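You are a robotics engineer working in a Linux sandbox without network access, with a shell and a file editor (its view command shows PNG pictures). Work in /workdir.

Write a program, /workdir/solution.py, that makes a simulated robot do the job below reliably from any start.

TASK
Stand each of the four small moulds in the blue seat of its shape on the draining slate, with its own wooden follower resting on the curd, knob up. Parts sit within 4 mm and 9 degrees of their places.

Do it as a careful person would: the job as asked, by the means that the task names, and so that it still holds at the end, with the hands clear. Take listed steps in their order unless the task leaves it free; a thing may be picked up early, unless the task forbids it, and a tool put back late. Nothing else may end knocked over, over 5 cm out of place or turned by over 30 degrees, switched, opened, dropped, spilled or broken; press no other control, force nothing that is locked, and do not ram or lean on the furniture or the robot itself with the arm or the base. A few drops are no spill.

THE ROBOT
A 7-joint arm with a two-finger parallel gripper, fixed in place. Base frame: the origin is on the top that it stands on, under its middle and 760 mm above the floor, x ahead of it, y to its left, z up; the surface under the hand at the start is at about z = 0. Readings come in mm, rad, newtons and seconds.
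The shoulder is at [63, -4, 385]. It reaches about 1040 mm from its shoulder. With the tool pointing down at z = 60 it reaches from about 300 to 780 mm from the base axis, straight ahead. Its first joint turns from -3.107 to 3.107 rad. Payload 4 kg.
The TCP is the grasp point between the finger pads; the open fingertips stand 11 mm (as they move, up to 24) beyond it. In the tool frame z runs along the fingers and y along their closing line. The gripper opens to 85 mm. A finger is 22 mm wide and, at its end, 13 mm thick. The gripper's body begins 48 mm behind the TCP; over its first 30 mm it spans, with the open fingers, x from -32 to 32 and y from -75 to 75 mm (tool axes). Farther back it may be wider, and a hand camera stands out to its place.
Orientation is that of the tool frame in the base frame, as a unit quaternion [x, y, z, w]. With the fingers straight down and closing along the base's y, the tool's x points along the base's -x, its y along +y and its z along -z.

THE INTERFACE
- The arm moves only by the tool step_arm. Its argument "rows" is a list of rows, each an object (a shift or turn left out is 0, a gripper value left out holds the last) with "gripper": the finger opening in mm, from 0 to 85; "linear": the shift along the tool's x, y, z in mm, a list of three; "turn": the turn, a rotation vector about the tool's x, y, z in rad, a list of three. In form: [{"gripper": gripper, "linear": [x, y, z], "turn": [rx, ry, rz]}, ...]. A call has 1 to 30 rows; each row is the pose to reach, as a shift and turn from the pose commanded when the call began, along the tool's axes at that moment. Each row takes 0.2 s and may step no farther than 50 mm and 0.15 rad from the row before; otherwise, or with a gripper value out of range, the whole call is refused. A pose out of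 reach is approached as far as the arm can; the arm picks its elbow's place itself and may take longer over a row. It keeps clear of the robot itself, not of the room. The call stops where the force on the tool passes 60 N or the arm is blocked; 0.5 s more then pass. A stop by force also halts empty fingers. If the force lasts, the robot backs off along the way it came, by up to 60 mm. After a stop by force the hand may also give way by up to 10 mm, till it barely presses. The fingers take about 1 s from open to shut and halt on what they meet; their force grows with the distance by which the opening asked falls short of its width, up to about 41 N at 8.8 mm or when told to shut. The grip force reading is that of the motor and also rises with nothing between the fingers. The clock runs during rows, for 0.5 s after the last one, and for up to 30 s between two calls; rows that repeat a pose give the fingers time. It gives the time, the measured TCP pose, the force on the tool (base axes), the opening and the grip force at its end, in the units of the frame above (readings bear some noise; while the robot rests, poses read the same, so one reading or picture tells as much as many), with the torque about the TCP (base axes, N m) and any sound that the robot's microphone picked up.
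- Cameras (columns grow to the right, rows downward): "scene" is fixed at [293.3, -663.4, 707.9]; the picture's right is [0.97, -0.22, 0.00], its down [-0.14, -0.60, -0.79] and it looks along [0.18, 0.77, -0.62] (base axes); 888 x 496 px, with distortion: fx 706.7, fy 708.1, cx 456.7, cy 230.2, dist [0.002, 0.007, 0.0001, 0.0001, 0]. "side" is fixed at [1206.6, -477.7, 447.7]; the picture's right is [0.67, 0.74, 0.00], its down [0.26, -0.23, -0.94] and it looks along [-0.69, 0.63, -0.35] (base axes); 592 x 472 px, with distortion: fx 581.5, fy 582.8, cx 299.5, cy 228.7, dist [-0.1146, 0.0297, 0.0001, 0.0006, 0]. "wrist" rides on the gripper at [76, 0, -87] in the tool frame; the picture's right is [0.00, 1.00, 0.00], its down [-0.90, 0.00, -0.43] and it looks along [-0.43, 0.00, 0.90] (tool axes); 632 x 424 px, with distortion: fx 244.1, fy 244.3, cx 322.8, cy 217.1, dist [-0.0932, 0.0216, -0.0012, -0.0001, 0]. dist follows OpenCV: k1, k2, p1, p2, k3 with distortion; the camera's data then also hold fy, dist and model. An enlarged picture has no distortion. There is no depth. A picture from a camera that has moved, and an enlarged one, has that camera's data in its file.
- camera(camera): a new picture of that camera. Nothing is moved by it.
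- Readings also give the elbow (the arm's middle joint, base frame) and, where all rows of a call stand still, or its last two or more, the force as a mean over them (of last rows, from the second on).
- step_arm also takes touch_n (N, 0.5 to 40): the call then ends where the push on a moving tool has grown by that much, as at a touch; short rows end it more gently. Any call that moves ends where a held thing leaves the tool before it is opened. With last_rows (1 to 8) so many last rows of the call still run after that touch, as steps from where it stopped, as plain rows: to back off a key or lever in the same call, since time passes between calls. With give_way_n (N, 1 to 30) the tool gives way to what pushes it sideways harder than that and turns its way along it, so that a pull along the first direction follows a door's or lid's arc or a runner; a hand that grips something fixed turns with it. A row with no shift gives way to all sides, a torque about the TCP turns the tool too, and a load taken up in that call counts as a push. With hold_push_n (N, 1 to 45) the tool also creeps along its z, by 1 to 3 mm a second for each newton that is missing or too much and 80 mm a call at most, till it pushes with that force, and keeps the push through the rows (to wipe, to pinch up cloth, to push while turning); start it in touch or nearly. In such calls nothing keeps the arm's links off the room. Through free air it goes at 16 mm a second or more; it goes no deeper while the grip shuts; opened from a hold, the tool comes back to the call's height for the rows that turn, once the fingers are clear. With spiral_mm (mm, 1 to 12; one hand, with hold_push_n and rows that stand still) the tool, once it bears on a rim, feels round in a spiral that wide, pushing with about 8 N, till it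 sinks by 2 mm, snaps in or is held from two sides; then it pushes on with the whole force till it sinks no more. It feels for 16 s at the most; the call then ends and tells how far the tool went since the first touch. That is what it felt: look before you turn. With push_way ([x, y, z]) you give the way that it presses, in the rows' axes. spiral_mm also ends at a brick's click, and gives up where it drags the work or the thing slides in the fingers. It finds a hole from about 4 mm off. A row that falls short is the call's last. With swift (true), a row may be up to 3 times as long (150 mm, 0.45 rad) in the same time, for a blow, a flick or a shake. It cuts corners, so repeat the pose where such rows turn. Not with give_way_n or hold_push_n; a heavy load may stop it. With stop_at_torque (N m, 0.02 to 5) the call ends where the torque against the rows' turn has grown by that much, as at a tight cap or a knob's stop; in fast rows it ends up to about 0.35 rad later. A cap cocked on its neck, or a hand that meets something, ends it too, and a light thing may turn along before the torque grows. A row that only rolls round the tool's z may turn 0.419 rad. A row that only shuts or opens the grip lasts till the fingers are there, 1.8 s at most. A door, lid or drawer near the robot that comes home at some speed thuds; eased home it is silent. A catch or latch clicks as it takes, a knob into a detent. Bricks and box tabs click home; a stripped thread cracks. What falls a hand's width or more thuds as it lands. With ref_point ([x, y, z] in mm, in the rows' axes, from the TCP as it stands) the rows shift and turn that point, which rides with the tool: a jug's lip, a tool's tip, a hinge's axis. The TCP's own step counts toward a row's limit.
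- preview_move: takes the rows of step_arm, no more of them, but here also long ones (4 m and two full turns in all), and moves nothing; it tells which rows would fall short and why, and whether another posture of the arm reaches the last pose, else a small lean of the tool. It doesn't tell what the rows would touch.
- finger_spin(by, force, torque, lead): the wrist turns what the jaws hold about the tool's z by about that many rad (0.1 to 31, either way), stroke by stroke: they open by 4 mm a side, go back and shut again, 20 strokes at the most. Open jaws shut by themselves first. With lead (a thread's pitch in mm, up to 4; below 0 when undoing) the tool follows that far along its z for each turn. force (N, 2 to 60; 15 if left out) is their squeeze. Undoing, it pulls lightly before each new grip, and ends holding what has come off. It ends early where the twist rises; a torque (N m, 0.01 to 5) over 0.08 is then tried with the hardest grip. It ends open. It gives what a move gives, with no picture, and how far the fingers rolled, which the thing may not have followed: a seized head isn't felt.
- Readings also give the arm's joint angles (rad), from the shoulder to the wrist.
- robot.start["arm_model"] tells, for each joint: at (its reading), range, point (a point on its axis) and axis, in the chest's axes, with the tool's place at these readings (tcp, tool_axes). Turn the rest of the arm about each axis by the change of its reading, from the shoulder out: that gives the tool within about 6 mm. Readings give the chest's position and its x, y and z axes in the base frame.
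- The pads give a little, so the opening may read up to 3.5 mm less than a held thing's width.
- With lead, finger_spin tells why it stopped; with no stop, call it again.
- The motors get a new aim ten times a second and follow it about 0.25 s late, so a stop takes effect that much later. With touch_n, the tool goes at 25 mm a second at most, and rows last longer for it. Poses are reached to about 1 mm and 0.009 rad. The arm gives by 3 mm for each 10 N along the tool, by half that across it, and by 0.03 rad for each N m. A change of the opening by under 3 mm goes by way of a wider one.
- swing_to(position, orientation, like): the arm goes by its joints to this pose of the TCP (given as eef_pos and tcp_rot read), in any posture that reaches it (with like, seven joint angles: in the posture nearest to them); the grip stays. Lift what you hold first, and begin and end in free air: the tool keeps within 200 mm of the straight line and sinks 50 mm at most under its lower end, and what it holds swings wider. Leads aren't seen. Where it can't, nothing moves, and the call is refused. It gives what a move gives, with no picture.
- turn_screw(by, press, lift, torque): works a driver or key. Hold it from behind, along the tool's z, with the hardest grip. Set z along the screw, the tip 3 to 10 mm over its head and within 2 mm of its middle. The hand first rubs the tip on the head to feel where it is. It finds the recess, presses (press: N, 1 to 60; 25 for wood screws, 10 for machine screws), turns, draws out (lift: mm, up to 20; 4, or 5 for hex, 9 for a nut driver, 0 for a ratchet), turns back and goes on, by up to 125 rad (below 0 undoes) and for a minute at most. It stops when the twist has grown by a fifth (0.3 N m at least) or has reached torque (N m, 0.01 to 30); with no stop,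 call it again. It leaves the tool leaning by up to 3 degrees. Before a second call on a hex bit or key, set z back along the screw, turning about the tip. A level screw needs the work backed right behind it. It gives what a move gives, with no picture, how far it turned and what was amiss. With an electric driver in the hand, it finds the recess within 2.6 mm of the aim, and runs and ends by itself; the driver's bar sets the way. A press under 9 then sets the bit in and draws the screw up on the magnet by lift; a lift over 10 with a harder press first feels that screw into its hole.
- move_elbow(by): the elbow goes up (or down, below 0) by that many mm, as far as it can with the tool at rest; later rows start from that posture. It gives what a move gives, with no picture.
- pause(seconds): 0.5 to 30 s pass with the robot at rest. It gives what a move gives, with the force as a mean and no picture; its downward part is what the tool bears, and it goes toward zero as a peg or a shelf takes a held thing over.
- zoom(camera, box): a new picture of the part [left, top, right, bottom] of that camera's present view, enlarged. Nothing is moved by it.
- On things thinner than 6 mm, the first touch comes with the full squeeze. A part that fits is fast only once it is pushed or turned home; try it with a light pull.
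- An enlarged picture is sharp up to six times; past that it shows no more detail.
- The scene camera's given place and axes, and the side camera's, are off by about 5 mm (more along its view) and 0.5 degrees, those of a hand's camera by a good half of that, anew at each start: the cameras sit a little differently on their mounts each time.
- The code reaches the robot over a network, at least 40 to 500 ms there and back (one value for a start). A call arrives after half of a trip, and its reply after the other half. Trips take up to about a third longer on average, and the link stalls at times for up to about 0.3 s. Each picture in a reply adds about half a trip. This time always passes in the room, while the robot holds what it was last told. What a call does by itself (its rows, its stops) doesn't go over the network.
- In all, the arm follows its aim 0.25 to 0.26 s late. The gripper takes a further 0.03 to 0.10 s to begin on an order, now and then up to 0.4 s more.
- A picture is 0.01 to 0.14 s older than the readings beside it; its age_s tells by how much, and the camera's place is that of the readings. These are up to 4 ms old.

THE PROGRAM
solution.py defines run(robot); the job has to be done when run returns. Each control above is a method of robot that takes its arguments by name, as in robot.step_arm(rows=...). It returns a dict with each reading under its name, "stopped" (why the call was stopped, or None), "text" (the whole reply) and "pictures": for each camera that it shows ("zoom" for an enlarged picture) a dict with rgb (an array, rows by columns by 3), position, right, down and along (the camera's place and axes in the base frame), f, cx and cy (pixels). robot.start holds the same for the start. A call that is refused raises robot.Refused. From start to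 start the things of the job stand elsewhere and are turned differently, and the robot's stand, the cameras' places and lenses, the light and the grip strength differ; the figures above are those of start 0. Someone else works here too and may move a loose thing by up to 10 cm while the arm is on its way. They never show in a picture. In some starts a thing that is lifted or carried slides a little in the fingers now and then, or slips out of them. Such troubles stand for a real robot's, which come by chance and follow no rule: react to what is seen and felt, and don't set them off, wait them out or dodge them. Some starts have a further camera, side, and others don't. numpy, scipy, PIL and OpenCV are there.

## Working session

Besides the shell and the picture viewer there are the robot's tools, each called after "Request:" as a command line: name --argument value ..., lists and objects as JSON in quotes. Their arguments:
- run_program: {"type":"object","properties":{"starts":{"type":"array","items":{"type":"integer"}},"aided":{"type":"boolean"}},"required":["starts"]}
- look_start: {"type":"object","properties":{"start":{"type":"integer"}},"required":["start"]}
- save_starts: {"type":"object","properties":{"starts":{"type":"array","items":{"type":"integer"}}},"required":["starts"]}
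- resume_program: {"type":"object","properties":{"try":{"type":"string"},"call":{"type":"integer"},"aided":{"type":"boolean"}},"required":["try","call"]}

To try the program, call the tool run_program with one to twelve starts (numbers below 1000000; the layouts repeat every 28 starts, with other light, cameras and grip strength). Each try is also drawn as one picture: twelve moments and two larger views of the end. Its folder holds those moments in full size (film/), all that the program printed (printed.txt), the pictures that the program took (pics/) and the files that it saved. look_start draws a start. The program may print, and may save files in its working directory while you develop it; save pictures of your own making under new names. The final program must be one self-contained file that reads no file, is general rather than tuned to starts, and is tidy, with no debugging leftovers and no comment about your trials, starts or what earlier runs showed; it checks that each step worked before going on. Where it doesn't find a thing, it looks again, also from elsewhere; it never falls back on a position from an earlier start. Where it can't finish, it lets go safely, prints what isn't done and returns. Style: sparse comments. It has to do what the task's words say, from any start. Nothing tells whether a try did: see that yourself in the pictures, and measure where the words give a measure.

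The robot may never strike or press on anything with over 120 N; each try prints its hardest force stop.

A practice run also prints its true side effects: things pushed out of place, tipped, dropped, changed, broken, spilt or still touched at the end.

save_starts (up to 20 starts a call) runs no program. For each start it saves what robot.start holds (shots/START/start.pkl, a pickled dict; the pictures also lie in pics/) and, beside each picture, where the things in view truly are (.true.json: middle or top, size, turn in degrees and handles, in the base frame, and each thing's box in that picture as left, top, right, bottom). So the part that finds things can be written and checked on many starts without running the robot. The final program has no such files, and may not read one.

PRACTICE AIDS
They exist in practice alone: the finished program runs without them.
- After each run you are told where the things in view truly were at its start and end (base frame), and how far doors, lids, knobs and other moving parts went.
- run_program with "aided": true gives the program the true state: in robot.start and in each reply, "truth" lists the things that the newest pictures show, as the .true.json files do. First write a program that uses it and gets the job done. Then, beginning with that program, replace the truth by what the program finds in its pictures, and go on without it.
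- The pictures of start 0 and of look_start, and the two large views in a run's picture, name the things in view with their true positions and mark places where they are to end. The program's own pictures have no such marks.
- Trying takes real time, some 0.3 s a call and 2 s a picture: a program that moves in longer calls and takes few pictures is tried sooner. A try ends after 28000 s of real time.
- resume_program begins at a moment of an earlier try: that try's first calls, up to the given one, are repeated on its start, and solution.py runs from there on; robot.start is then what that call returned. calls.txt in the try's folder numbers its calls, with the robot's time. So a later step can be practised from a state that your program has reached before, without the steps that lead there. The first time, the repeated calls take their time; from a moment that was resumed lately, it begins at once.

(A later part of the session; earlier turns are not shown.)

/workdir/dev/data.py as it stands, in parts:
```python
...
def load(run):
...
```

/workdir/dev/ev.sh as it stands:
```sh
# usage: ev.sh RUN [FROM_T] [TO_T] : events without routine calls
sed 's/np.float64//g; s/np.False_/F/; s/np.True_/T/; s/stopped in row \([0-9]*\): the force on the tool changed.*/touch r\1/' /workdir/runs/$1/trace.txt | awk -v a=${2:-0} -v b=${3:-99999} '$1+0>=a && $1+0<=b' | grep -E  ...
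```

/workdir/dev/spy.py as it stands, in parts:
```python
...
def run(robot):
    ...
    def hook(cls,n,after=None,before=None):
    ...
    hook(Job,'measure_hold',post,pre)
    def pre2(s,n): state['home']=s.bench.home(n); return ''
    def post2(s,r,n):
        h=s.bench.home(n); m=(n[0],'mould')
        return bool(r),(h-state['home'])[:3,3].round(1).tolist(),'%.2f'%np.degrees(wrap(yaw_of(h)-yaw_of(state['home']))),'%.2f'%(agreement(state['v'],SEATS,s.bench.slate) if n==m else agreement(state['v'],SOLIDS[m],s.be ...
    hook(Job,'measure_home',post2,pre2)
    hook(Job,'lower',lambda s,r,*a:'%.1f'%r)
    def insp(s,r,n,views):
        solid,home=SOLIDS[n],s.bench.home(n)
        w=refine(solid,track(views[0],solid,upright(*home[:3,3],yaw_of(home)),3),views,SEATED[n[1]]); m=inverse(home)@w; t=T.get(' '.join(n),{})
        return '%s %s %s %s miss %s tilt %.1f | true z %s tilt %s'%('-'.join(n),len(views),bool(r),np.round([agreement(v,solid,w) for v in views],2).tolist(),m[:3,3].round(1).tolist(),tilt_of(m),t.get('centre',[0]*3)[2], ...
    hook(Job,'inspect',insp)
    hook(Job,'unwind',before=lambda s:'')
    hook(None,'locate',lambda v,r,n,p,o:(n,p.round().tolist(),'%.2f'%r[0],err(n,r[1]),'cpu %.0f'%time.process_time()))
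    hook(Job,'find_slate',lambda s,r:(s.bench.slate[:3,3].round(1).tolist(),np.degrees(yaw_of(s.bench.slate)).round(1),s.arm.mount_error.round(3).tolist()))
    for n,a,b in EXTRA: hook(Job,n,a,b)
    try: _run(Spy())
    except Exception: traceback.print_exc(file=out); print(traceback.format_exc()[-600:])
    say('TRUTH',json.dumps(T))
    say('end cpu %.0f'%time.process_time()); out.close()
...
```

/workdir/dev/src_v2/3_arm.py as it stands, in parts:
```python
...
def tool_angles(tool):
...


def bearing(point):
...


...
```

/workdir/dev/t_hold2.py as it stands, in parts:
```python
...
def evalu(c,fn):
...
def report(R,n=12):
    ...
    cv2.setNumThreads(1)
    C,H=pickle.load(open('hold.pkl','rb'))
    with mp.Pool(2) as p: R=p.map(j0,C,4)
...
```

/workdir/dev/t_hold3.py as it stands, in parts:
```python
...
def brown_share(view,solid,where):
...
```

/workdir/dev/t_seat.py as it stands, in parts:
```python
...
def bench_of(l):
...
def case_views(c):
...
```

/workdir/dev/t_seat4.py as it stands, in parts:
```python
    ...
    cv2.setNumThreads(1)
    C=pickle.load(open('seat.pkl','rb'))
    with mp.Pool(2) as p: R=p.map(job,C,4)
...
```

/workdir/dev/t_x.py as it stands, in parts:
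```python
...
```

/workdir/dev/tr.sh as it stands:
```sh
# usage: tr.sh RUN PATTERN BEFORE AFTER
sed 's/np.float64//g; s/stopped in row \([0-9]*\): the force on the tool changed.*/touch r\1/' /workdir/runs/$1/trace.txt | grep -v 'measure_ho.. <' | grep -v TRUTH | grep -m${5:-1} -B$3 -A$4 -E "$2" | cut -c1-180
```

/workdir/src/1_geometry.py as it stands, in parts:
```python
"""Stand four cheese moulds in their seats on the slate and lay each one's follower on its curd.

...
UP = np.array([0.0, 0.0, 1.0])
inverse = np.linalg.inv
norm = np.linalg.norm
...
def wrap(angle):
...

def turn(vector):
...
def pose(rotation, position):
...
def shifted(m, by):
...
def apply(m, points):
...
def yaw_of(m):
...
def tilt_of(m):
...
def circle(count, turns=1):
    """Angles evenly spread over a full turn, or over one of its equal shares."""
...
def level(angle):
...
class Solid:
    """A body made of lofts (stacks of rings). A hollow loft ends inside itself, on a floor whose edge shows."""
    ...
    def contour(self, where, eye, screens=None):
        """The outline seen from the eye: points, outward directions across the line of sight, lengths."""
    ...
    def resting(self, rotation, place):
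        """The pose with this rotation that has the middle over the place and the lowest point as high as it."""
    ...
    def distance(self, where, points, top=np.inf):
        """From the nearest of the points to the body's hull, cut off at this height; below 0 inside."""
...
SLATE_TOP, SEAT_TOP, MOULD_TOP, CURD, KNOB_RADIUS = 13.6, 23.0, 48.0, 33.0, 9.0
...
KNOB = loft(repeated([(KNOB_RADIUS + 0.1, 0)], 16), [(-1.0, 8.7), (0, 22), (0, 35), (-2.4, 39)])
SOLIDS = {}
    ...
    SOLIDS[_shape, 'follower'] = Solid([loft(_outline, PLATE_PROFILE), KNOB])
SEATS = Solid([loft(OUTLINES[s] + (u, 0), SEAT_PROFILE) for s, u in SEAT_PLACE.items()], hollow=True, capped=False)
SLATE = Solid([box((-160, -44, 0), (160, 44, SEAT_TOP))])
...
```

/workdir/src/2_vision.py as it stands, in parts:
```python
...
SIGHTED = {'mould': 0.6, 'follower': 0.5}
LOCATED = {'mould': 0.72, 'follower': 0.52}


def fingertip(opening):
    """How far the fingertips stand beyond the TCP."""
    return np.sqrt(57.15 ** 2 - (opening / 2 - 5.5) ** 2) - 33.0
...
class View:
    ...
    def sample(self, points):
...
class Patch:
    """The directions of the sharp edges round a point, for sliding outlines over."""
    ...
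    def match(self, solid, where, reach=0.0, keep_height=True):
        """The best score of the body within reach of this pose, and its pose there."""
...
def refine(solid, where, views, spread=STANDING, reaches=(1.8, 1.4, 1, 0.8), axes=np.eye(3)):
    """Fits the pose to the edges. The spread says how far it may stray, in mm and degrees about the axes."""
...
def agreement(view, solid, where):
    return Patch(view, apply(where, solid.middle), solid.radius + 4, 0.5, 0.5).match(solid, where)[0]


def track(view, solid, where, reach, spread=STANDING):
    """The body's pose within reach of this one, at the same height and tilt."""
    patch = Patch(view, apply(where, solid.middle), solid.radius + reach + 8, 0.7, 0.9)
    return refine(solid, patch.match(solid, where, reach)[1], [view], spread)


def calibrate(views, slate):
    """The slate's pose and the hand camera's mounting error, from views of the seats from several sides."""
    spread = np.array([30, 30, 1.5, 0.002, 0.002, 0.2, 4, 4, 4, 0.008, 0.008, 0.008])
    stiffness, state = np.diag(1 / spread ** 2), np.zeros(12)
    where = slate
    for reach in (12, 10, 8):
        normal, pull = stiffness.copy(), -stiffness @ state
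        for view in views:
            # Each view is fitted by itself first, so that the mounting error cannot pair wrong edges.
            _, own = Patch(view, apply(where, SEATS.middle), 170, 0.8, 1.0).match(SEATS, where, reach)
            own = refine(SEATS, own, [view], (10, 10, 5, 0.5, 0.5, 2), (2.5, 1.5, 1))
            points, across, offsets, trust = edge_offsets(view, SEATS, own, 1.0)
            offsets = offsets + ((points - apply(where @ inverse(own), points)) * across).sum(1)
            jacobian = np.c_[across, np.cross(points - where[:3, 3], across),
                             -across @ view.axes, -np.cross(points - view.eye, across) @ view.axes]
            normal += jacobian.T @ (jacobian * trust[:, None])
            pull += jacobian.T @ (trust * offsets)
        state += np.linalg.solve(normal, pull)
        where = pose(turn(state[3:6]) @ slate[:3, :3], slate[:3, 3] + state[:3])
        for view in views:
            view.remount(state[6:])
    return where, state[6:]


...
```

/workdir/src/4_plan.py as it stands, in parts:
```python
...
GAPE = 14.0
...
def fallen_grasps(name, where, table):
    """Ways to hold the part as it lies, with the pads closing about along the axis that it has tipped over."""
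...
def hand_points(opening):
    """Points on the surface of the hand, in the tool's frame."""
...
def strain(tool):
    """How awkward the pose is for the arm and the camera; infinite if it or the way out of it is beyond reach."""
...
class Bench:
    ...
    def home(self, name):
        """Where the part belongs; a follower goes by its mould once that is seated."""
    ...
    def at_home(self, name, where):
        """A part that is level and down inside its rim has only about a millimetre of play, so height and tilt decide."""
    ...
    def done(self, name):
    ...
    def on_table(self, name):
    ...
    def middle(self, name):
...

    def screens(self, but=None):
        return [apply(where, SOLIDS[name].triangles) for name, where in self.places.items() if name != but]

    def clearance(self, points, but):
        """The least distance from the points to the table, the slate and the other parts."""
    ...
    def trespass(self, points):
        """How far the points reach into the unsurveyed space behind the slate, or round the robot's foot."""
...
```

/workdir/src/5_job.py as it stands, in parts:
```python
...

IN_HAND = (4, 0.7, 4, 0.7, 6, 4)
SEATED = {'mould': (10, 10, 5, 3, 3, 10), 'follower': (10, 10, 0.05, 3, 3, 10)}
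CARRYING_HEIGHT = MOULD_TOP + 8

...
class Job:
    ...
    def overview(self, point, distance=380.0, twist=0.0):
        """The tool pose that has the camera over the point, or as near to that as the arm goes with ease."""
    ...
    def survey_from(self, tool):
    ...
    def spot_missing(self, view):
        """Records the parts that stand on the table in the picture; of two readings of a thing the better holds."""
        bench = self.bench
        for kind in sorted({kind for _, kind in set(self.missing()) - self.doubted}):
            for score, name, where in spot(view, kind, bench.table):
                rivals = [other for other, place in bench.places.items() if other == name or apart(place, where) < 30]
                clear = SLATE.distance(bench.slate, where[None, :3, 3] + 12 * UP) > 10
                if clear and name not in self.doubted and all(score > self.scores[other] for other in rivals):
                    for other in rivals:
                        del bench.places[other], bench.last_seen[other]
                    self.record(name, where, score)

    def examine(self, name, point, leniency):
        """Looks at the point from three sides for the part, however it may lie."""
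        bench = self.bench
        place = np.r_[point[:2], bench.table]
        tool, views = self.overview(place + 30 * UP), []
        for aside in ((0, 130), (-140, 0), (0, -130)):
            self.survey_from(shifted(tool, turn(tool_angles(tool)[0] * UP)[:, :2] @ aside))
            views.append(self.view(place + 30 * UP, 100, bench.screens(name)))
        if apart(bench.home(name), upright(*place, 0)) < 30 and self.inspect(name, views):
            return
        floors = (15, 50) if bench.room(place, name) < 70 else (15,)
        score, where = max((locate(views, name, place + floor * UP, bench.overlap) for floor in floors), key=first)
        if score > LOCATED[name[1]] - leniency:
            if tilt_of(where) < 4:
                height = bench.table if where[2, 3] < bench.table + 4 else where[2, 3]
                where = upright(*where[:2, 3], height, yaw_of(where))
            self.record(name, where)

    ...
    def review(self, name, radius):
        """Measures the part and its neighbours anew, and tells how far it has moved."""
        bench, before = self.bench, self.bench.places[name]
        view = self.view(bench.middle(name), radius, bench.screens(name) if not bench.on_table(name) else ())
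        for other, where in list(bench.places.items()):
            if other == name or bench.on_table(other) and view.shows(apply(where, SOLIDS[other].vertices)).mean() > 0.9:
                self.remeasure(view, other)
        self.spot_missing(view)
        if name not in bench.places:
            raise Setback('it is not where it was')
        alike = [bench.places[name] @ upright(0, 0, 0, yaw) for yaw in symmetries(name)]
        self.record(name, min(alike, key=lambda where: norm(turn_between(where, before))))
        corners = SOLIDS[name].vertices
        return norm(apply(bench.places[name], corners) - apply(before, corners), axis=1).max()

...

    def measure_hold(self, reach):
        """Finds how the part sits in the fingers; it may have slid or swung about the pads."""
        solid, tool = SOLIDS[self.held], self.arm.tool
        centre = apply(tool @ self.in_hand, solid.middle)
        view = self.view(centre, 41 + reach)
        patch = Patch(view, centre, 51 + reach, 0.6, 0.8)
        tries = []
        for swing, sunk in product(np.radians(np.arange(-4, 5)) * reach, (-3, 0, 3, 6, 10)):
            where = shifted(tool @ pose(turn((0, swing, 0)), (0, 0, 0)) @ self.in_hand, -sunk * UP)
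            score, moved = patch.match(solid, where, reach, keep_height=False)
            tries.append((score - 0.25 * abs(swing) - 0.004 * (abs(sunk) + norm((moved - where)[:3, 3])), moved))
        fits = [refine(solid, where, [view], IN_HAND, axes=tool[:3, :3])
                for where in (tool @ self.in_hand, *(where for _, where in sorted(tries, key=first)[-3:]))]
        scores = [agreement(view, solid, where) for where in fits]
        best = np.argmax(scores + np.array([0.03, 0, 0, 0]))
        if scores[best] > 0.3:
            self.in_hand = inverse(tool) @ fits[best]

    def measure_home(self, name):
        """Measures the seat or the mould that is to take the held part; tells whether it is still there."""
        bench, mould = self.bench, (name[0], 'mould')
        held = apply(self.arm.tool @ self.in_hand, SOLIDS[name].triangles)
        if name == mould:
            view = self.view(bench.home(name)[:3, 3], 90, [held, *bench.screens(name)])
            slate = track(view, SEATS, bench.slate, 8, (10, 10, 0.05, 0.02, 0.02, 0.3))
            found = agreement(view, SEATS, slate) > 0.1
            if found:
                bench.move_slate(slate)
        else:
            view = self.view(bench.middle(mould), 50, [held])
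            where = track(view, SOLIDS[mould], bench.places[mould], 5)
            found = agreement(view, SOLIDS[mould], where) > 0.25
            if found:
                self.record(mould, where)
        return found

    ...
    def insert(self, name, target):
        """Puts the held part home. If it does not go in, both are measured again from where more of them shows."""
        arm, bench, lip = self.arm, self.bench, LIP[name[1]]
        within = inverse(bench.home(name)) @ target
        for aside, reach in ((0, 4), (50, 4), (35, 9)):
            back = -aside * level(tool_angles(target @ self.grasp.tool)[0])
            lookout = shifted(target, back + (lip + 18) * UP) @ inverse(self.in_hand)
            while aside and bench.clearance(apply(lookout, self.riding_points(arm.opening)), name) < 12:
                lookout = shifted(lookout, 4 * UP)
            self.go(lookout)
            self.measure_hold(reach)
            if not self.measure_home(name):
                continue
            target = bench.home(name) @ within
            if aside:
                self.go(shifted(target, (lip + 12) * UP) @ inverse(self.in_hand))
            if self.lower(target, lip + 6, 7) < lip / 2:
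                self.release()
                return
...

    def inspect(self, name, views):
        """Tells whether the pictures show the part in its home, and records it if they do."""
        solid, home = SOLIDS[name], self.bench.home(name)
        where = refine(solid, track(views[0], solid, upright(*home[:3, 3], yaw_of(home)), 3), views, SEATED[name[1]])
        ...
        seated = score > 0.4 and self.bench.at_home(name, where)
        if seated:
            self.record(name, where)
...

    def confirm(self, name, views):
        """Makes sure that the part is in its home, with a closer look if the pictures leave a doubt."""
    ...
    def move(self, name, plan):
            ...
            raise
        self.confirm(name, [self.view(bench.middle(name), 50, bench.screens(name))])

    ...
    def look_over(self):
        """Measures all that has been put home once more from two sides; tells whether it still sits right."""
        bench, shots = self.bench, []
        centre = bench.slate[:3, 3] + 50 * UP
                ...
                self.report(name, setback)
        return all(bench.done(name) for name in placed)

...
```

```bash
cd /workdir && python3 - <<'E'
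def sub(f,a,b):
    s=open(f).read(); assert s.count(a)==1,(f,a,s.count(a)); open(f,'w').write(s.replace(a,b))
g,v,p,j='src/1_geometry.py','src/2_vision.py','src/4_plan.py','src/5_job.py'
sub(g,'''SEATS = Solid(''','''KNOB_FACE = Solid([KNOB[-1] + [[-0.1 * UP], [0 * UP]]], spacing=1.0)
SEATS = Solid(''')
sub(v,'''def track(view''','''def brown_share(view, solid, where):
    """How much of the outline has brown just inside it."""
    points, across, lengths = solid.contour(where, view.eye, view.screens)
    if not len(points):
        return 0.0
    red, green, _ = view.sample((points - 1.5 * across)[None])[0].T
    return np.average(np.clip((red - green - 0.08) / 0.1, 0, 1), weights=lengths)


def evidence(patch, name, where):
    """How well the picture bears the pose out. A mould's edges can pass for a follower's, but not its knob or colour."""
    score = patch.match(SOLIDS[name], where, 1.1)[0]
    if name[1] == 'mould':
        return score
    return (2 * score + patch.match(KNOB_FACE, where, 2.1)[0] + brown_share(patch.view, SOLIDS[name], where)) / 4


def track(view''')
sub(v,'''def calibrate(views''','''def seating(view, name, home):
    """Fits the part level in its home and leaning on the rim: the evidence for either, and the level pose."""
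    solid, lean = SOLIDS[name], np.radians(LEANING[name[1]])
    coarse, fine = (Patch(view, apply(home, solid.middle), solid.radius + 25, *grain) for grain in (COARSE, FINE))
    flat = refine(solid, coarse.match(solid, home, 4)[1], [view], (10, 10, 3, 3, 3, 10))
    rivals = [0.0]
    for way in circle(8):
        where = solid.resting(turn(lean * level(way)) @ home[:3, :3], apply(home, solid.middle * (1, 1, 0)))
        where = refine(solid, coarse.match(solid, where, 9)[1], [view], (10, 10, 3, 6, 6, 10), (3, 2.2, 1.6, 1.2, 0.9))
        if tilt_of(where) > 0.57 * LEANING[name[1]]:
            rivals.append(evidence(fine, name, where))
    return evidence(fine, name, flat), max(rivals), flat


def holding_pose(view, name, tool, expected, reach):
    """The pose of a held part, which may have slid or swung about the pads."""
    solid = SOLIDS[name]
    coarse, fine = (Patch(view, apply(expected, solid.middle), 55 + reach, *grain) for grain in (COARSE, FINE))
    tries = []
    for swing, sunk in product(np.radians(np.arange(-4, 5)) * reach, (-3, 0, 3, 6, 10)):
        where = shifted(tool @ pose(turn((0, swing, 0)), 0) @ inverse(tool) @ expected, -sunk * UP)
        _, moved = coarse.match(solid, where, reach, keep_height=False)
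        strayed = 0.15 * abs(swing) + 0.003 * (abs(sunk) + norm((moved - where)[:3, 3]))
        tries.append((evidence(coarse, name, moved) - strayed, moved))
    starts = [expected] + [where for _, where in sorted(tries, key=first)[-3:]]
    fits = [refine(solid, where, [view], (4, 0.7, 4, 0.7, 6, 4), axes=tool[:3, :3]) for where in starts]
    scores = [evidence(fine, name, where) for where in fits] + np.array([0.02, 0, 0, 0])
    return fits[scores.argmax()] if scores.max() > 0.35 else expected


def calibrate(views''')
sub(v,'''LOCATED = {'mould': 0.72, 'follower': 0.52}
''','''LOCATED = {'mould': 0.72, 'follower': 0.52}
SEATED = {'mould': 0.6, 'follower': 0.55}
LEANING = {'mould': 13, 'follower': 22}
COARSE, FINE = (0.7, 0.9), (0.5, 0.5)
''')
sub(v,"solid.radius + 4, 0.5, 0.5)","solid.radius + 4, *FINE)")
sub(v,"solid.radius + reach + 8, 0.7, 0.9)","solid.radius + reach + 8, *COARSE)")
s=open(j).read()
a=s.index("    def measure_hold"); b=s.index("    def measure_home")
s=s[:a]+'''    def measure_hold(self, reach):
        tool = self.arm.tool
        view = self.view(apply(tool @ self.in_hand, SOLIDS[self.held].middle), 41 + reach)
        self.in_hand = inverse(tool) @ holding_pose(view, self.held, tool, tool @ self.in_hand, reach)

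'''+s[b:]
a=s.index("        solid, home = SOLIDS[name], self.bench.home(name)"); b=s.index("        if seated:")
s=s[:a]+'''        scores, rivals, fits = zip(*(seating(view, name, self.bench.home(name)) for view in views))
        where = fits[np.argmax(scores)]
        seated = np.mean(scores) > max(SEATED[name[1]], np.mean(rivals) - 0.055) and self.bench.at_home(name, where)
'''+s[b:]
open(j,'w').write(s)
sub(j,'''IN_HAND = (4, 0.7, 4, 0.7, 6, 4)
SEATED = {'mould': (10, 10, 5, 3, 3, 10), 'follower': (10, 10, 0.05, 3, 3, 10)}
''','')
sub(j,"def measure_home(self, name):","def measure_home(self, name, aside):")
sub(j,"bench.places[mould], 5)","bench.places[mould], 5 if aside else 0)")
sub(j,"self.measure_home(name):","self.measure_home(name, aside):")
sub(p,'''    def screens(self, but=None):
        return [apply(where, SOLIDS[name].triangles) for name, where in self.places.items() if name != but]
''','''    def screens(self, point, but):
        """The other parts that may hide what is at the point."""
        return [apply(where, SOLIDS[name].triangles) for name, where in self.places.items()
                if name != but and norm(where[:2, 3] - point[:2]) < 100]
''')
sub(j,"self.view(place + 30 * UP, 100, bench.screens(name))","self.view(place + 30 * UP, 100, bench.screens(place, name))")
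sub(j,'''        view = self.view(bench.middle(name), radius, bench.screens(name) if not bench.on_table(name) else ())
''','''        point = bench.middle(name)
        view = self.view(point, radius, () if bench.on_table(name) else bench.screens(point, name))
''')
sub(j,'''            view = self.view(bench.home(name)[:3, 3], 90, [held, *bench.screens(name)])
''','''            seat = bench.home(name)[:3, 3]
            view = self.view(seat, 90, [held, *bench.screens(seat, name)])
''')
sub(j,"[self.view(bench.middle(name), 50, bench.screens(name))])","[self.view(bench.middle(name), 50, bench.screens(bench.middle(name), name))])")
s=open(j).read()
a=s.index("        bench, shots = self.bench, []"); b=s.index("        return all(bench.done(name) for name in placed)")
s=s[:a]+'''        bench = self.bench
        centre = bench.slate[:3, 3] + 50 * UP
        tool = self.overview(centre, 300, wrap(2 * (yaw_of(bench.slate) - bearing(centre)) + np.pi) / 2)
        placed = {name: [] for name in SOLIDS if bench.done(name)}
        for side in (-1, 1):
            self.survey_from(shifted(tool, side * 60 * tool[:3, 1]))
            for name, views in placed.items():
                views.append(self.view(bench.middle(name), 50, bench.screens(bench.middle(name), name)))
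        for name, views in placed.items():
            try:
                self.confirm(name, views)
            except Setback as setback:
                self.report(name, setback)
'''+s[b:]
open(j,'w').write(s)
f='dev/spy.py'; s=open(f).read()
a=s.index("        solid,home=SOLIDS[n],s.bench.home(n)"); b=s.index("    hook(Job,'inspect',insp)")
s=s[:a]+'''        t=T.get(' '.join(n),{}); S=state.pop('seat')
        return '%s %s %s %s | true z %s tilt %s'%('-'.join(n),len(views),bool(r),np.round([x[:2] for x in S],2).tolist(),t.get('centre',[0]*3)[2],t.get('tilt'))
    _seating=seating
    def seat2(*a): r=_seating(*a); state.setdefault('seat',[]).append(r); return r
    globals()['seating']=seat2
'''+s[b:]
s=s.replace("def pre2(s,n):","def pre2(s,n,a):").replace("def post2(s,r,n):","def post2(s,r,n,a):")
open(f,'w').write(s)
E
sh dev/build.sh && cd dev && cat > t_all.py <<'E'
from t_hold2 import *
import multiprocessing as mp
def newhold(view,solid,tool,in_hand,reach):
    name=[n for n in SOLIDS if SOLIDS[n] is solid][0]; w=holding_pose(view,name,tool,tool@in_hand,reach)
    return evidence(Patch(view,apply(w,solid.middle),60,*FINE),name,w),w
def jh(c): return evalu(c,newhold)
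def js(c):
    for l in c['ls']: l['pic']['rgb']=cv2.imdecode(l['pic']['png'],1)
    S=[seating(v,c['name'],c['home']) for v in case_views(c)]
    for l in c['ls']: l['pic'].pop('rgb',None)
    return (c['ok'],c['name'][1],np.mean([s[0] for s in S]),np.mean([s[0]-s[1] for s in S]),c['run'],round(c['t']),len(S))
cv2.setNumThreads(1)
C,H=pickle.load(open('hold.pkl','rb'))
with mp.Pool(2) as p: R=p.map(jh,C,4)
report(R,8); print('score',np.percentile([r['s'] for r in R],[0,3,50]))
C=pickle.load(open('seat.pkl','rb'))
with mp.Pool(2) as p: R=p.map(js,C,4)
for kind in ('mould','follower'):
    P=np.array([r[2:4] for r in R if r[0] and r[1]==kind]); print(kind,'pos',np.sort(P[:,0])[:5].round(2),np.sort(P[:,1])[:5].round(2))
    print('  neg',[(round(float(r[2]),2),round(float(r[3]),2)) for r in sorted((r for r in R if not r[0] and r[1]==kind),key=lambda r:-min(r[2]-SEATED[kind],r[3]+0.055))[:6]])
E
OMP_NUM_THREADS=1 OPENBLAS_NUM_THREADS=1 python3 t_all.py
```

```text
tilt err [0.6 2.4 5.4] >4: 11 of 199 xy [1.  1.8 2.2] z [-1.6  0.8  4.4]
   014_start9 902 triangle s 0.60 tilt 1 true 13 prior 1 lean 12 [-1.9  7.1 -2.4]
   014_start13 1402 square s 0.54 tilt 4 true 11 prior 2 lean 6 [0.5 0.7 2.8]
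   014_start13 1489 square s 0.55 tilt 1 true 8 prior 0 lean 8 [-1.   1.  -0.9]
   014_start13 1573 square s 0.57 tilt 2 true 9 prior 1 lean 13 [ 1.8 -0.6  7.5]
   014_start13 1399 square s 0.57 tilt 4 true 11 prior 1 lean 13 [-0.3 -0.5  3. ]
   014_start13 1310 square s 0.68 tilt 5 true 11 prior 0 lean -0 [-3.   1.3 -3.9]
   014_start9 1145 heart s 0.61 tilt 1 true 6 prior 1 lean 31 [ 0.   0.4 -0.1]
   014_start9 918 triangle s 0.66 tilt 1 true 6 prior 1 lean 17 [-5.1  7.7 -6.9]
score [0.54438928 0.59640933 0.69089941]
mould pos [0.68 0.71 0.72 0.72 0.73] [0.   0.01 0.02 0.02 0.03]
  neg [(0.73, -0.09), (0.74, -0.09), (0.75, -0.11), (0.79, -0.12), (0.64, -0.13), (0.77, -0.13)]
follower pos [0.5  0.57 0.62 0.63 0.64] [-0.07 -0.    0.01  0.02  0.02]
  neg [(0.52, -0.23), (0.54, -0.23), (0.47, -0.3), (0.49, -0.3), (0.29, -0.22), (0.29, -0.25)]
```

View /workdir/runs/014_start9/film.png

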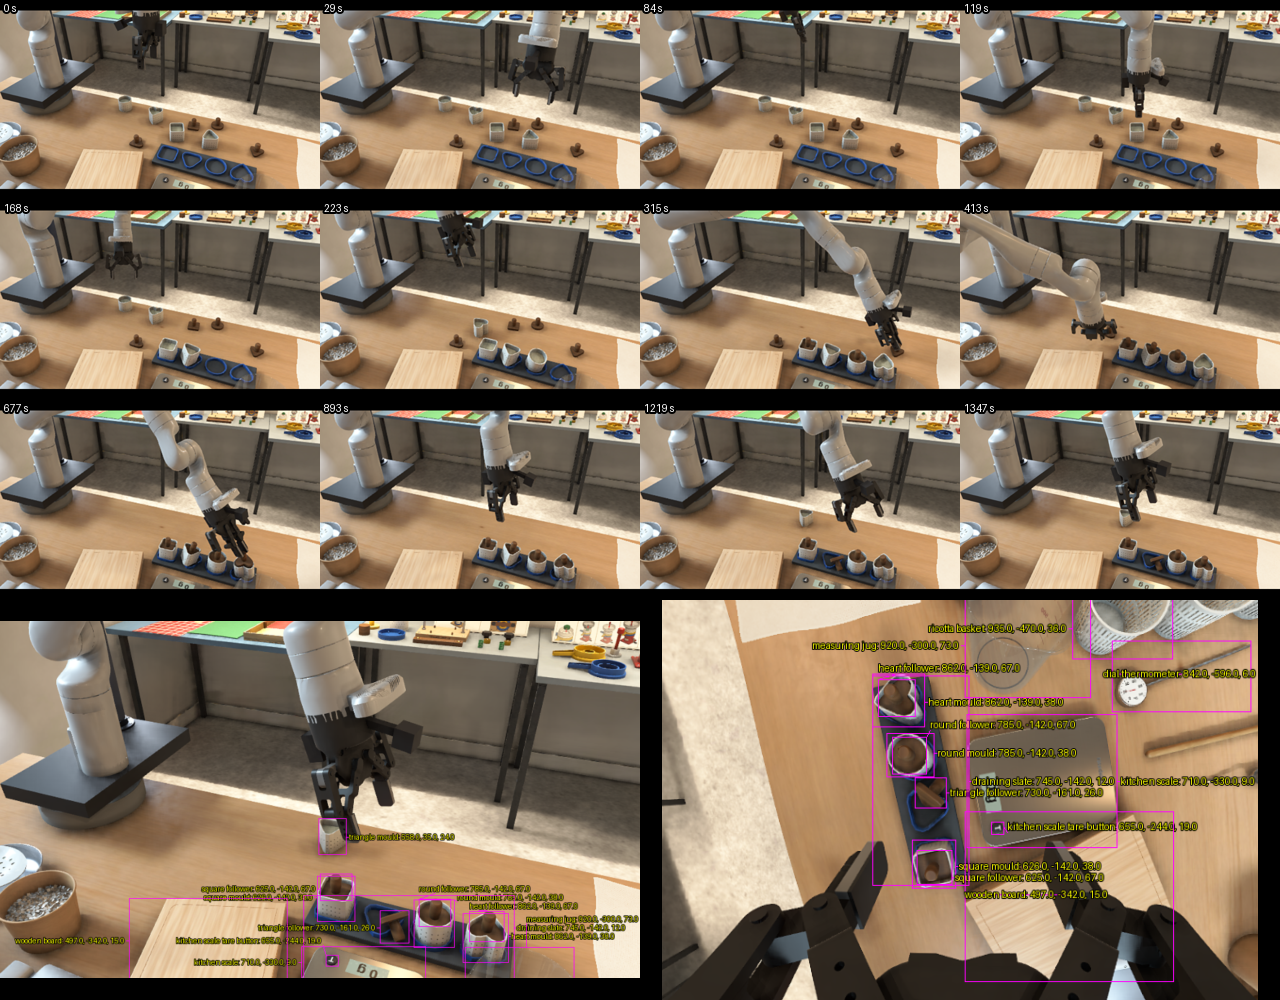

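```bash
cd /workdir && W=170 sh dev/ev.sh 014_start9 880 1130 | grep -v "measure_home" | grep -v "inspect"
```

```text
 901.8 measure_hold > ([2.4, -0.9, 3.4], [0.0, 9.8, 0.8], '0.52', 'err [-2.2, 7.6, 5.9] yaw -0.2 tilt 10.3/13 age 0')
 905.7 lower > 12.5
 908.9 measure_hold > ([-4.9, 2.2, 9.5], [0.1, -14.5, 2.3], '0.44', 'err [-6.0, 7.8, -3.7] yaw 1.7 tilt 14.2/18 age 0')
 914.5 lower > 18.8
 917.5 measure_hold > ([1.8, -1.5, -2.0], [-0.2, -0.7, 1.7], '0.45', 'err [-4.3, 7.3, -3.2] yaw 0.8 tilt 0.4/6 age 0')
 922.9 lower > 21.1
 928.1 lower > 5.4
 931.9 forget > (('triangle', 'follower'), F)
 931.9 forget > (('triangle', 'mould'), True)
 940.5 locate > (('triangle', 'mould'), [705.0, -141.0, 15.0], '0.83', 'err [-7.0, 0.2, 0.9] yaw 0.1 tilt 0.5/0 age 0', 'cpu 834')
 940.5 move ! Setback('it does not sit right')
 982.5 locate > (('triangle', 'follower'), [726.0, -154.0, 15.0], '0.55', 'err [0.1, -4.7, 6.1] yaw -3.3 tilt 121.6/121 age 0', 'cpu 870')
 982.5 locate > (('triangle', 'follower'), [726.0, -154.0, 50.0], '0.26', 'err [3.5, 2.0, 49.0] yaw 13.7 tilt 133.6/121 age 0', 'cpu 902')
 982.5 move < (('triangle', 'mould'), 'cost 6.9', [647.11, -0.22, 62.64, 0.34, 0.0, 0.0], [495.66, 0.05, 39.24, -0.05, 0.0, 0.0], 49.6, 'tilt 0>0')
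1024.7    #424 step_arm 18  [681.4, -88.9, 95.3] F [1.1, 2.5, 0.0] w 37.0 0.0 j [0.0, 1.1, 0.4, 1.1, -0.4, 1.0, 0.5] stopped in row 8: the held thing left the tool; the c
1024.7 forget > (('triangle', 'mould'), True)
1026.0 move ! Setback('it slipped out of the fingers')
1037.5 locate > (('triangle', 'mould'), [701.0, -131.0, 15.0], '0.81', 'err [-7.3, -0.1, 0.4] yaw 0.4 tilt 0.8/0 age 0', 'cpu 927')
1037.5 locate > (('triangle', 'mould'), [701.0, -131.0, 50.0], '0.81', 'err [-7.3, -0.1, 0.4] yaw 0.4 tilt 0.8/0 age 0', 'cpu 945')
1037.5 move < (('triangle', 'mould'), 'cost 6.9', [646.36, -0.22, 62.13, 0.35, 0.0, 0.0], [495.66, 0.05, 39.24, -0.05, 0.0, 0.0], 49.6, 'tilt 0>0')
1082.2 forget > (('triangle', 'mould'), True)
1083.4    #442 step_arm 3  [556.7, 23.9, 85.8] F [-0.1, -0.2, 1.6] w 37.1 0.0 j [0.3, 0.9, 0.3, 1.7, -0.4, 0.6, 0.3] stopped in row 3: the held thing left the tool; the c
1084.5 move ! Setback('it slipped out of the fingers')
1096.3 locate > (('triangle', 'mould'), [558.0, 34.0, 15.0], '0.87', 'err [0.1, 0.7, 0.2] yaw 0.3 tilt 0.5/0 age 0', 'cpu 973')
1096.3 move < (('heart', 'follower'), 'cost 3.4', [801.77, -0.17, 104.69, -0.69, 0.54, 0.25], [804.57, -0.17, 92.18, -0.6, 0.6, 0.02], 18.0, 'tilt 12>1')
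```

```bash
cd /workdir/dev && cat > t_y.py <<'E'
from t_seat import *
L=pickle.load(open('/workdir/runs/014_start9/log.pkl','rb')); l=L[-1]; b=bench_of(l); n=('triangle','follower')
print(b.places.keys()); w=b.places.get(n)
print(w.round(2),tilt_of(w),apply(w,SOLIDS[n].vertices)[:,2].min())
G=fallen_grasps(n,w,b.table); print(len(G))
for g in G:
    tool=w@g.tool; pts=apply(tool,hand_points(round(g.width+GAPE)))
    print('w %.0f'%g.width,'strain %.1f'%strain(tool),'gap %.1f'%b.clearance(pts,n),'slate %.1f'%SLATE.distance(b.slate,pts),'slab %.1f'%SLATE.distance(b.slate,pts,SLATE_TOP),'tres %.0f'%b.trespass(pts),np.degrees(tool_angles(tool)).round())
E
python3 t_y.py | head -50
```

```text
dict_keys([('round', 'follower'), ('square', 'follower'), ('square', 'mould'), ('round', 'mould'), ('triangle', 'follower'), ('triangle', 'mould'), ('heart', 'mould'), ('heart', 'follower')])
[[ 6.9000e-01 -4.7000e-01  5.5000e-01  7.2143e+02]
 [-0.0000e+00 -7.6000e-01 -6.5000e-01 -1.4849e+02]
 [ 7.2000e-01  4.5000e-01 -5.2000e-01  4.1400e+01]
 [ 0.0000e+00  0.0000e+00  0.0000e+00  1.0000e+00]] 121.62897669500077 15.36490800891341
44
w 18 strain inf gap -11.2 slate -11.2 slab -6.1 tres 91 [-51. -30.  27.]
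w 18 strain inf gap -11.2 slate -11.2 slab -6.1 tres 75 [129.  30. -27.]
w 18 strain inf gap -10.5 slate -10.5 slab -6.0 tres 87 [135.  40. -31.]
w 18 strain inf gap -11.3 slate -11.3 slab -5.8 tres 103 [144.  49. -37.]
w 18 strain inf gap -15.8 slate -9.1 slab 0.3 tres 52 [130.  33.  -0.]
w 18 strain inf gap -14.4 slate -9.7 slab -0.3 tres 68 [130.  44.  -0.]
w 18 strain inf gap -16.5 slate -9.8 slab -0.4 tres 83 [130.  55.  -0.]
w 18 strain inf gap -15.8 slate -9.1 slab 0.3 tres 64 [-50. -33.   0.]
w 41 strain inf gap -11.3 slate -10.8 slab -1.4 tres 79 [-51. -30.  27.]
w 41 strain 3.6 gap -12.3 slate -9.7 slab -0.3 tres 62 [-57. -20.  25.]
w 41 strain 1.3 gap -12.5 slate -8.1 slab 1.3 tres 46 [-61. -10.  24.]
w 41 strain 0.7 gap -12.3 slate -6.2 slab 3.2 tres 29 [-66.   0.  23.]
w 41 strain 0.8 gap -11.1 slate -8.1 slab 1.3 tres 12 [-70.  10.  24.]
w 41 strain 1.0 gap -13.0 slate -9.7 slab -0.3 tres 11 [-75.  20.  25.]
w 41 strain 1.5 gap -16.5 slate -10.8 slab -1.4 tres 10 [-80.  30.  27.]
w 41 strain 2.0 gap -19.3 slate -11.4 slab -2.2 tres 9 [-87.  40.  31.]
w 41 strain 2.8 gap -20.5 slate -11.1 slab -2.5 tres 8 [-95.  49.  37.]
w 41 strain 4.3 gap -16.5 slate -10.8 slab -1.4 tres 10 [100. -30. -27.]
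w 41 strain 3.5 gap -13.0 slate -9.7 slab -0.3 tres 11 [105. -20. -25.]
w 41 strain 2.7 gap -11.1 slate -8.1 slab 1.3 tres 9 [110. -10. -24.]
w 41 strain 2.1 gap -12.3 slate -6.2 slab 3.2 tres 11 [114.   0. -23.]
w 41 strain 2.2 gap -12.5 slate -8.1 slab 1.3 tres 23 [119.  10. -24.]
w 41 strain 4.0 gap -12.3 slate -9.7 slab -0.3 tres 43 [123.  20. -25.]
w 41 strain inf gap -11.3 slate -10.8 slab -1.4 tres 58 [129.  30. -27.]
w 41 strain inf gap -11.4 slate -11.4 slab -2.2 tres 71 [135.  40. -31.]
w 41 strain inf gap -11.4 slate -11.1 slab -2.5 tres 88 [144.  49. -37.]
w 46 strain 4.6 gap -12.6 slate 12.3 slab 21.7 tres 0 [130. -33.   0.]
w 46 strain 3.6 gap -12.4 slate 13.6 slab 23.0 tres 0 [130. -22.  -0.]
w 46 strain 2.8 gap -11.9 slate 15.3 slab 24.7 tres 0 [130. -11.  -0.]
w 46 strain 3.7 gap -10.9 slate 17.4 slab 26.8 tres 0 [130.   0.  -0.]
w 46 strain inf gap -11.1 slate 15.3 slab 24.7 tres 11 [130.  11.  -0.]
w 46 strain inf gap -12.2 slate 13.6 slab 23.0 tres 25 [130.  22.  -0.]
w 46 strain inf gap -13.5 slate 12.3 slab 21.7 tres 41 [130.  33.  -0.]
w 46 strain inf gap -15.2 slate 11.4 slab 20.8 tres 55 [130.  44.  -0.]
w 46 strain inf gap -15.7 slate 11.0 slab 20.4 tres 72 [130.  55.  -0.]
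w 46 strain inf gap -13.5 slate 12.3 slab 21.7 tres 53 [-50. -33.   0.]
w 46 strain inf gap -12.2 slate 13.6 slab 23.0 tres 39 [-50. -22.   0.]
w 46 strain inf gap -11.1 slate 15.3 slab 24.7 tres 24 [-50. -11.   0.]
w 46 strain 1.7 gap -10.9 slate 17.4 slab 26.8 tres 8 [-50.   0.   0.]
w 46 strain 0.2 gap -11.9 slate 15.3 slab 24.7 tres 0 [-50.  11.   0.]
w 46 strain 0.5 gap -12.4 slate 13.6 slab 23.0 tres 0 [-50.  22.   0.]
w 46 strain 0.9 gap -12.6 slate 12.3 slab 21.7 tres 0 [-50.  33.   0.]
w 46 strain 1.6 gap -12.3 slate 11.4 slab 20.8 tres 0 [-50.  44.   0.]
w 46 strain 2.4 gap -13.2 slate 11.0 slab 20.4 tres 0 [-50.  55.   0.]
```

```bash
cd /workdir && sh dev/tr.sh 014_start14 "fell short" 14 3; echo; sh dev/tr.sh 014_start14 "not where it was" 9 12 | grep -v "#.*step_arm"; echo;  sh dev/tr.sh 014_start7 "not where it was" 9 12 | grep -v "#.*step_arm"
```

```text
 358.6 record > release round-follower [492.8, -69.3, 6.0]  err [4.8, -0.4, 1.7] yaw 3.1 tilt 0.3/13 age 0 
 359.5    #173 step_arm 1  [493.4, -70.0, 51.5] F [0.9, -0.1, 0.1] w 27.1 0.1 j [-0.2, 0.9, -0.0, 1.9, 0.0, 0.4, 0.1]  
 360.7    #174 step_arm 3  [493.5, -68.6, 86.4] F [0.6, -0.5, 0.4] w 27.1 0.1 j [-0.2, 0.8, -0.0, 1.9, 0.0, 0.5, 0.1]  
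 361.9    #175 step_arm 3  [494.7, -70.4, 148.1] F [0.1, 0.2, -0.2] w 85.2 0.0 j [-0.2, 0.7, -0.0, 1.8, 0.0, 0.6, 0.1]  
 361.9 forget > (('round', 'follower'), np.False_)
 361.9 forget > (('round', 'mould'), True)
 365.8    #176 step_arm 16  [758.6, 39.2, 303.5] F [0.1, 0.1, -0.1] w 85.2 0.1 j [0.1, 0.8, 0.1, 1.1, 0.0, 0.9, -0.2]  
 365.8 view > 55 #177 examine
 368.3    #178 step_arm 9  [601.5, -70.7, 302.7] F [0.1, -0.7, 0.6] w 85.2 0.1 j [-0.1, 0.4, -0.0, 1.7, 0.0, 0.6, -0.0]  
 368.3 view > 56 #179 examine
 370.8    #180 step_arm 9  [728.0, -218.8, 305.3] F [-0.2, 0.3, 0.9] w 85.2 0.1 j [-0.4, 0.8, -0.0, 1.1, -0.1, 0.9, 0.2]  
 370.8 view > 57 #181 examine
 370.8 record > inspect round-mould [784.3, -92.8, 14.9] 0.79 err [-0.6, -0.8, 0.9] yaw 0.6 tilt 0.3/0 age 0 DONE
 370.8 inspect > round-mould 3 True [0.76, 0.74, 0.79] miss [-0.6, -0.5, 0.3] tilt 0.3 | true z 38.0 tilt 0
 370.8 move ! Setback('the arm did not get there (fell short)')
 374.3    #182 step_arm 12  [451.6, -65.5, 292.9] F [0.2, 0.0, 0.4] w 85.2 0.1 j [-0.2, 0.2, -0.0, 2.2, -0.0, 0.5, 0.0]  
 374.3 view > 58 #183 search
 374.3 record > spot_missing round-follower [490.6, -69.6, 1.0] 0.54 err [-0.4, -0.6, 0.7] yaw -7.0 tilt 0.0/0 age 0 

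 212.2 inspect > round-mould 1 True [0.91] miss [-0.4, -0.0, 1.9] tilt 1.2 | true z 38.0 tilt 0
 212.2 move < (('triangle', 'follower'), 'cost 1.2', [632.84, 0.17, 44.57, 0.08, 0.0, -0.0], [652.21, -0.15, 93.38, -0.16, 0.0, -0.0], 18.0, 'tilt 0>0')
 216.8 view > 35 #103 review
 216.8 record > remeasure triangle-follower [684.1, 105.5, 1.0] 0.82 err [-6.3, 2.5, 0.7] yaw -0.0 tilt 0.0/0 age 0 
 216.8 record > review triangle-follower [684.1, 105.5, 1.0] 0.82 err [-6.3, 2.5, 0.7] yaw -0.0 tilt 0.0/0 age 0 
 218.5 view > 36 #105 review
 218.5 forget > (('triangle', 'follower'), False)
 218.5 move ! Setback('it is not where it was')
 222.7 view > 37 #107 search
 222.7 record > spot_missing triangle-follower [611.1, 90.6, 1.0] 0.81 err [-6.3, 3.8, 0.7] yaw 0.1 tilt 0.0/0 age 0 
 222.7 move < (('square', 'follower'), 'cost 1.1', [482.15, 0.25, 44.57, -0.07, 0.0, 0.0], [568.94, -0.16, 92.44, -0.12, 0.02, 0.0], 18.0, 'tilt 0>1')
 230.4 view > 38 #109 review
 230.4 record > remeasure square-follower [527.2, 120.6, 1.0] 0.74 err [0.2, -0.4, 0.7] yaw -0.2 tilt 0.0/0 age 0 
 230.4 record > remeasure triangle-follower [611.4, 90.3, 1.0] 0.82 err [-6.0, 3.4, 0.7] yaw 0.0 tilt 0.0/0 age 0 
 230.4 record > review square-follower [527.2, 120.6, 1.0] 0.74 err [0.2, -0.4, 0.7] yaw -0.2 tilt 0.0/0 age 0 
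 232.7 view > 39 #111 review
 232.7 record > remeasure square-follower [527.5, 120.5, 1.0] 0.79 err [0.5, -0.5, 0.7] yaw -0.5 tilt 0.0/0 age 0 

 312.1 inspect > square-follower 1 True [0.61] miss [1.2, -1.8, 0.0] tilt 1.4 | true z 67.0 tilt 0
 312.1 move < (('triangle', 'follower'), 'cost 1.4', [708.46, 0.18, 45.72, 0.25, 0.21, 0.0], [551.4, -0.17, 92.91, -0.36, 0.22, 0.01], 18.0, 'tilt 0>1')
 316.7 view > 45 #137 review
 316.7 record > remeasure triangle-follower [760.6, 125.3, 0.4] 0.80 err [6.0, 6.7, 0.1] yaw 0.6 tilt 0.0/0 age 0 
 316.7 record > review triangle-follower [760.6, 125.3, 0.4] 0.80 err [6.0, 6.7, 0.1] yaw 0.6 tilt 0.0/0 age 0 
 318.8 view > 46 #139 review
 318.8 forget > (('triangle', 'follower'), False)
 318.8 move ! Setback('it is not where it was')
 323.1 view > 47 #141 search
 323.1 record > spot_missing triangle-follower [673.6, 91.0, 0.4] 0.76 err [1.7, -0.0, 0.1] yaw 0.2 tilt 0.0/0 age 0 
 323.1 move < (('heart', 'follower'), 'cost 1.4', [450.96, 0.3, 45.72, -0.35, 0.21, 0.0], [707.73, -0.13, 93.06, 0.4, 0.21, 0.0], 18.0, 'tilt 0>0')
 331.1 view > 48 #143 review
 331.1 record > remeasure heart-follower [494.9, 132.2, 0.4] 0.76 err [1.6, 0.4, 0.1] yaw 0.7 tilt 0.0/0 age 0 
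 331.1 record > review heart-follower [494.9, 132.2, 0.4] 0.76 err [1.6, 0.4, 0.1] yaw 0.7 tilt 0.0/0 age 0 
 333.1 view > 49 #145 review
 333.1 record > remeasure heart-follower [494.8, 131.8, 0.4] 0.74 err [1.5, 0.0, 0.1] yaw 0.3 tilt 0.0/0 age 0 
 333.1 record > review heart-follower [494.8, 131.8, 0.4] 0.74 err [1.5, 0.0, 0.1] yaw 0.3 tilt 0.0/0 age 0 
```

```bash
cd /workdir && sed 's/np.float64//g' runs/014_start14/trace.txt | awk '$1+0>=314 && $1+0<=359' | grep -v "measure_ho.. <" | grep -v "record >" | cut -c1-200
```

```text
 314.2    #151 step_arm 3  [635.4, -91.2, 191.9] F [-0.7, -0.1, -0.2] w 85.3 0.0 j [0.1, 0.9, 0.5, 1.2, -0.4, 1.2, 0.3]  
 314.2 view > 51 #152 move
 314.2 inspect > square-follower 1 True [0.55] miss [2.2, -0.9, 0.1] tilt 0.8 | true z 70.0 tilt 11
 314.2 move < (('round', 'follower'), 'cost 2.1', [435.05, -0.16, 46.33, -0.01, 0.21, -0.0], [728.29, -0.13, 94.86, -0.14, 0.19, -0.01], 18.0, 'tilt 0>1')
 317.7    #153 step_arm 9  [467.4, -65.5, 145.3] F [-0.3, -0.4, -0.3] w 85.3 0.1 j [0.0, 0.6, 0.2, 2.2, -0.6, 0.2, 0.6]  
 317.7 view > 52 #154 review
 319.9    #155 step_arm 4  [477.5, -66.1, 101.0] F [0.0, 0.6, -0.1] w 31.8 0.0 j [-0.1, 0.7, 0.1, 2.2, -0.6, 0.1, 0.6]  
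 319.9 view > 53 #156 review
 321.0    #157 step_arm 1  [479.1, -69.0, 92.0] F [-0.5, 0.4, -0.7] w 31.8 0.0 j [-0.2, 0.7, 0.0, 2.2, -0.6, 0.1, 0.7]  
 323.4    #158 step_arm 3 {'touch_n': 4} [489.4, -69.1, 46.9] F [0.4, 0.4, -0.4] w 31.8 0.0 j [-0.2, 0.9, -0.1, 2.1, -0.6, -0.0, 0.7]  
 324.8    #159 step_arm 1  [490.5, -68.9, 47.4] F [0.6, -0.5, 1.1] w 18.3 43.4 j [-0.2, 0.9, -0.1, 2.1, -0.6, -0.0, 0.7]  
 329.6    #160 step_arm 20  [782.0, -91.3, 127.0] F [0.1, -0.3, -0.3] w 18.3 43.9 j [0.1, 1.2, 0.5, 0.9, -0.6, 1.0, 0.1]  
 329.6 view > 54 #161 measure_hold
 329.6 measure_hold > ([4.9, -0.4, -0.5], [0.1, 13.6, 0.5], '0.54', 'err [4.4, -1.3, 2.7] yaw 4.6 tilt 12.7/1 age 0')
 332.3    #162 step_arm 7  [786.0, -103.3, 123.2] F [-0.1, 2.0, -0.4] w 18.3 43.6 j [-0.1, 1.5, 0.6, 0.0, -0.6, 1.6, -0.0]  
 332.3 unwind < 
 334.6    #163 step_arm 5  [784.1, -102.6, 167.0] F [0.4, 0.0, -0.4] w 18.3 43.5 j [-0.1, 1.4, 0.8, 0.0, -0.8, 1.7, -0.0]  
 336.3    #164 step_arm 4  [782.1, -102.7, 190.6] F [-0.8, -1.1, 0.1] w 18.3 43.5 j [-0.1, 1.4, 0.8, 0.0, -0.8, 1.7, -0.0]  
 341.5    #165 swing_to 0  [653.9, -84.5, 260.6] F [1.2, 0.0, -0.1] w 18.3 44.1 j [-0.1, 0.8, 0.0, 1.1, -0.0, 1.2, -0.0]  
 345.3    #166 step_arm 15  [782.3, -10.7, 152.3] F [0.2, -0.7, 0.1] w 18.3 43.9 j [-0.0, 1.4, 0.1, 0.0, -0.1, 1.7, -0.1]  
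 345.3 unwind < 
 348.0    #167 step_arm 4  [780.0, -10.4, 187.9] F [-0.1, -0.1, 0.5] w 18.3 44.1 j [-0.0, 1.4, 0.2, 0.0, -0.2, 1.7, -0.1]  
 349.0    #168 step_arm 3  [778.9, -11.6, 199.9] F [-1.3, 0.5, -0.6] w 18.3 44.1 j [-0.0, 1.4, 0.2, 0.0, -0.2, 1.8, -0.1]  
 352.4    #169 swing_to 0  [659.7, -8.5, 260.0] F [0.3, 0.5, -0.3] w 18.3 43.4 j [-0.0, 0.8, 0.0, 1.1, -0.0, 1.3, -0.1]  
 356.3    #170 step_arm 16  [492.6, -69.3, 66.7] F [-0.1, -0.7, 0.6] w 18.3 43.7 j [-0.2, 0.9, -0.0, 1.9, 0.0, 0.5, 0.1]  
 357.1    #171 step_arm 1  [493.7, -69.2, 61.7] F [-0.1, 0.4, -0.3] w 18.3 43.1 j [-0.2, 0.9, -0.0, 1.9, 0.0, 0.4, 0.1]  
 358.6    #172 step_arm 2 {'touch_n': 8} [491.7, -69.3, 51.9] F [-0.5, -0.8, 1.3] w 18.3 44.1 j [-0.2, 0.9, -0.0, 1.9, 0.0, 0.4, 0.1] stopped in row 2: the force on the tool changed by as much as was 
 358.6 lower > 5.0
```

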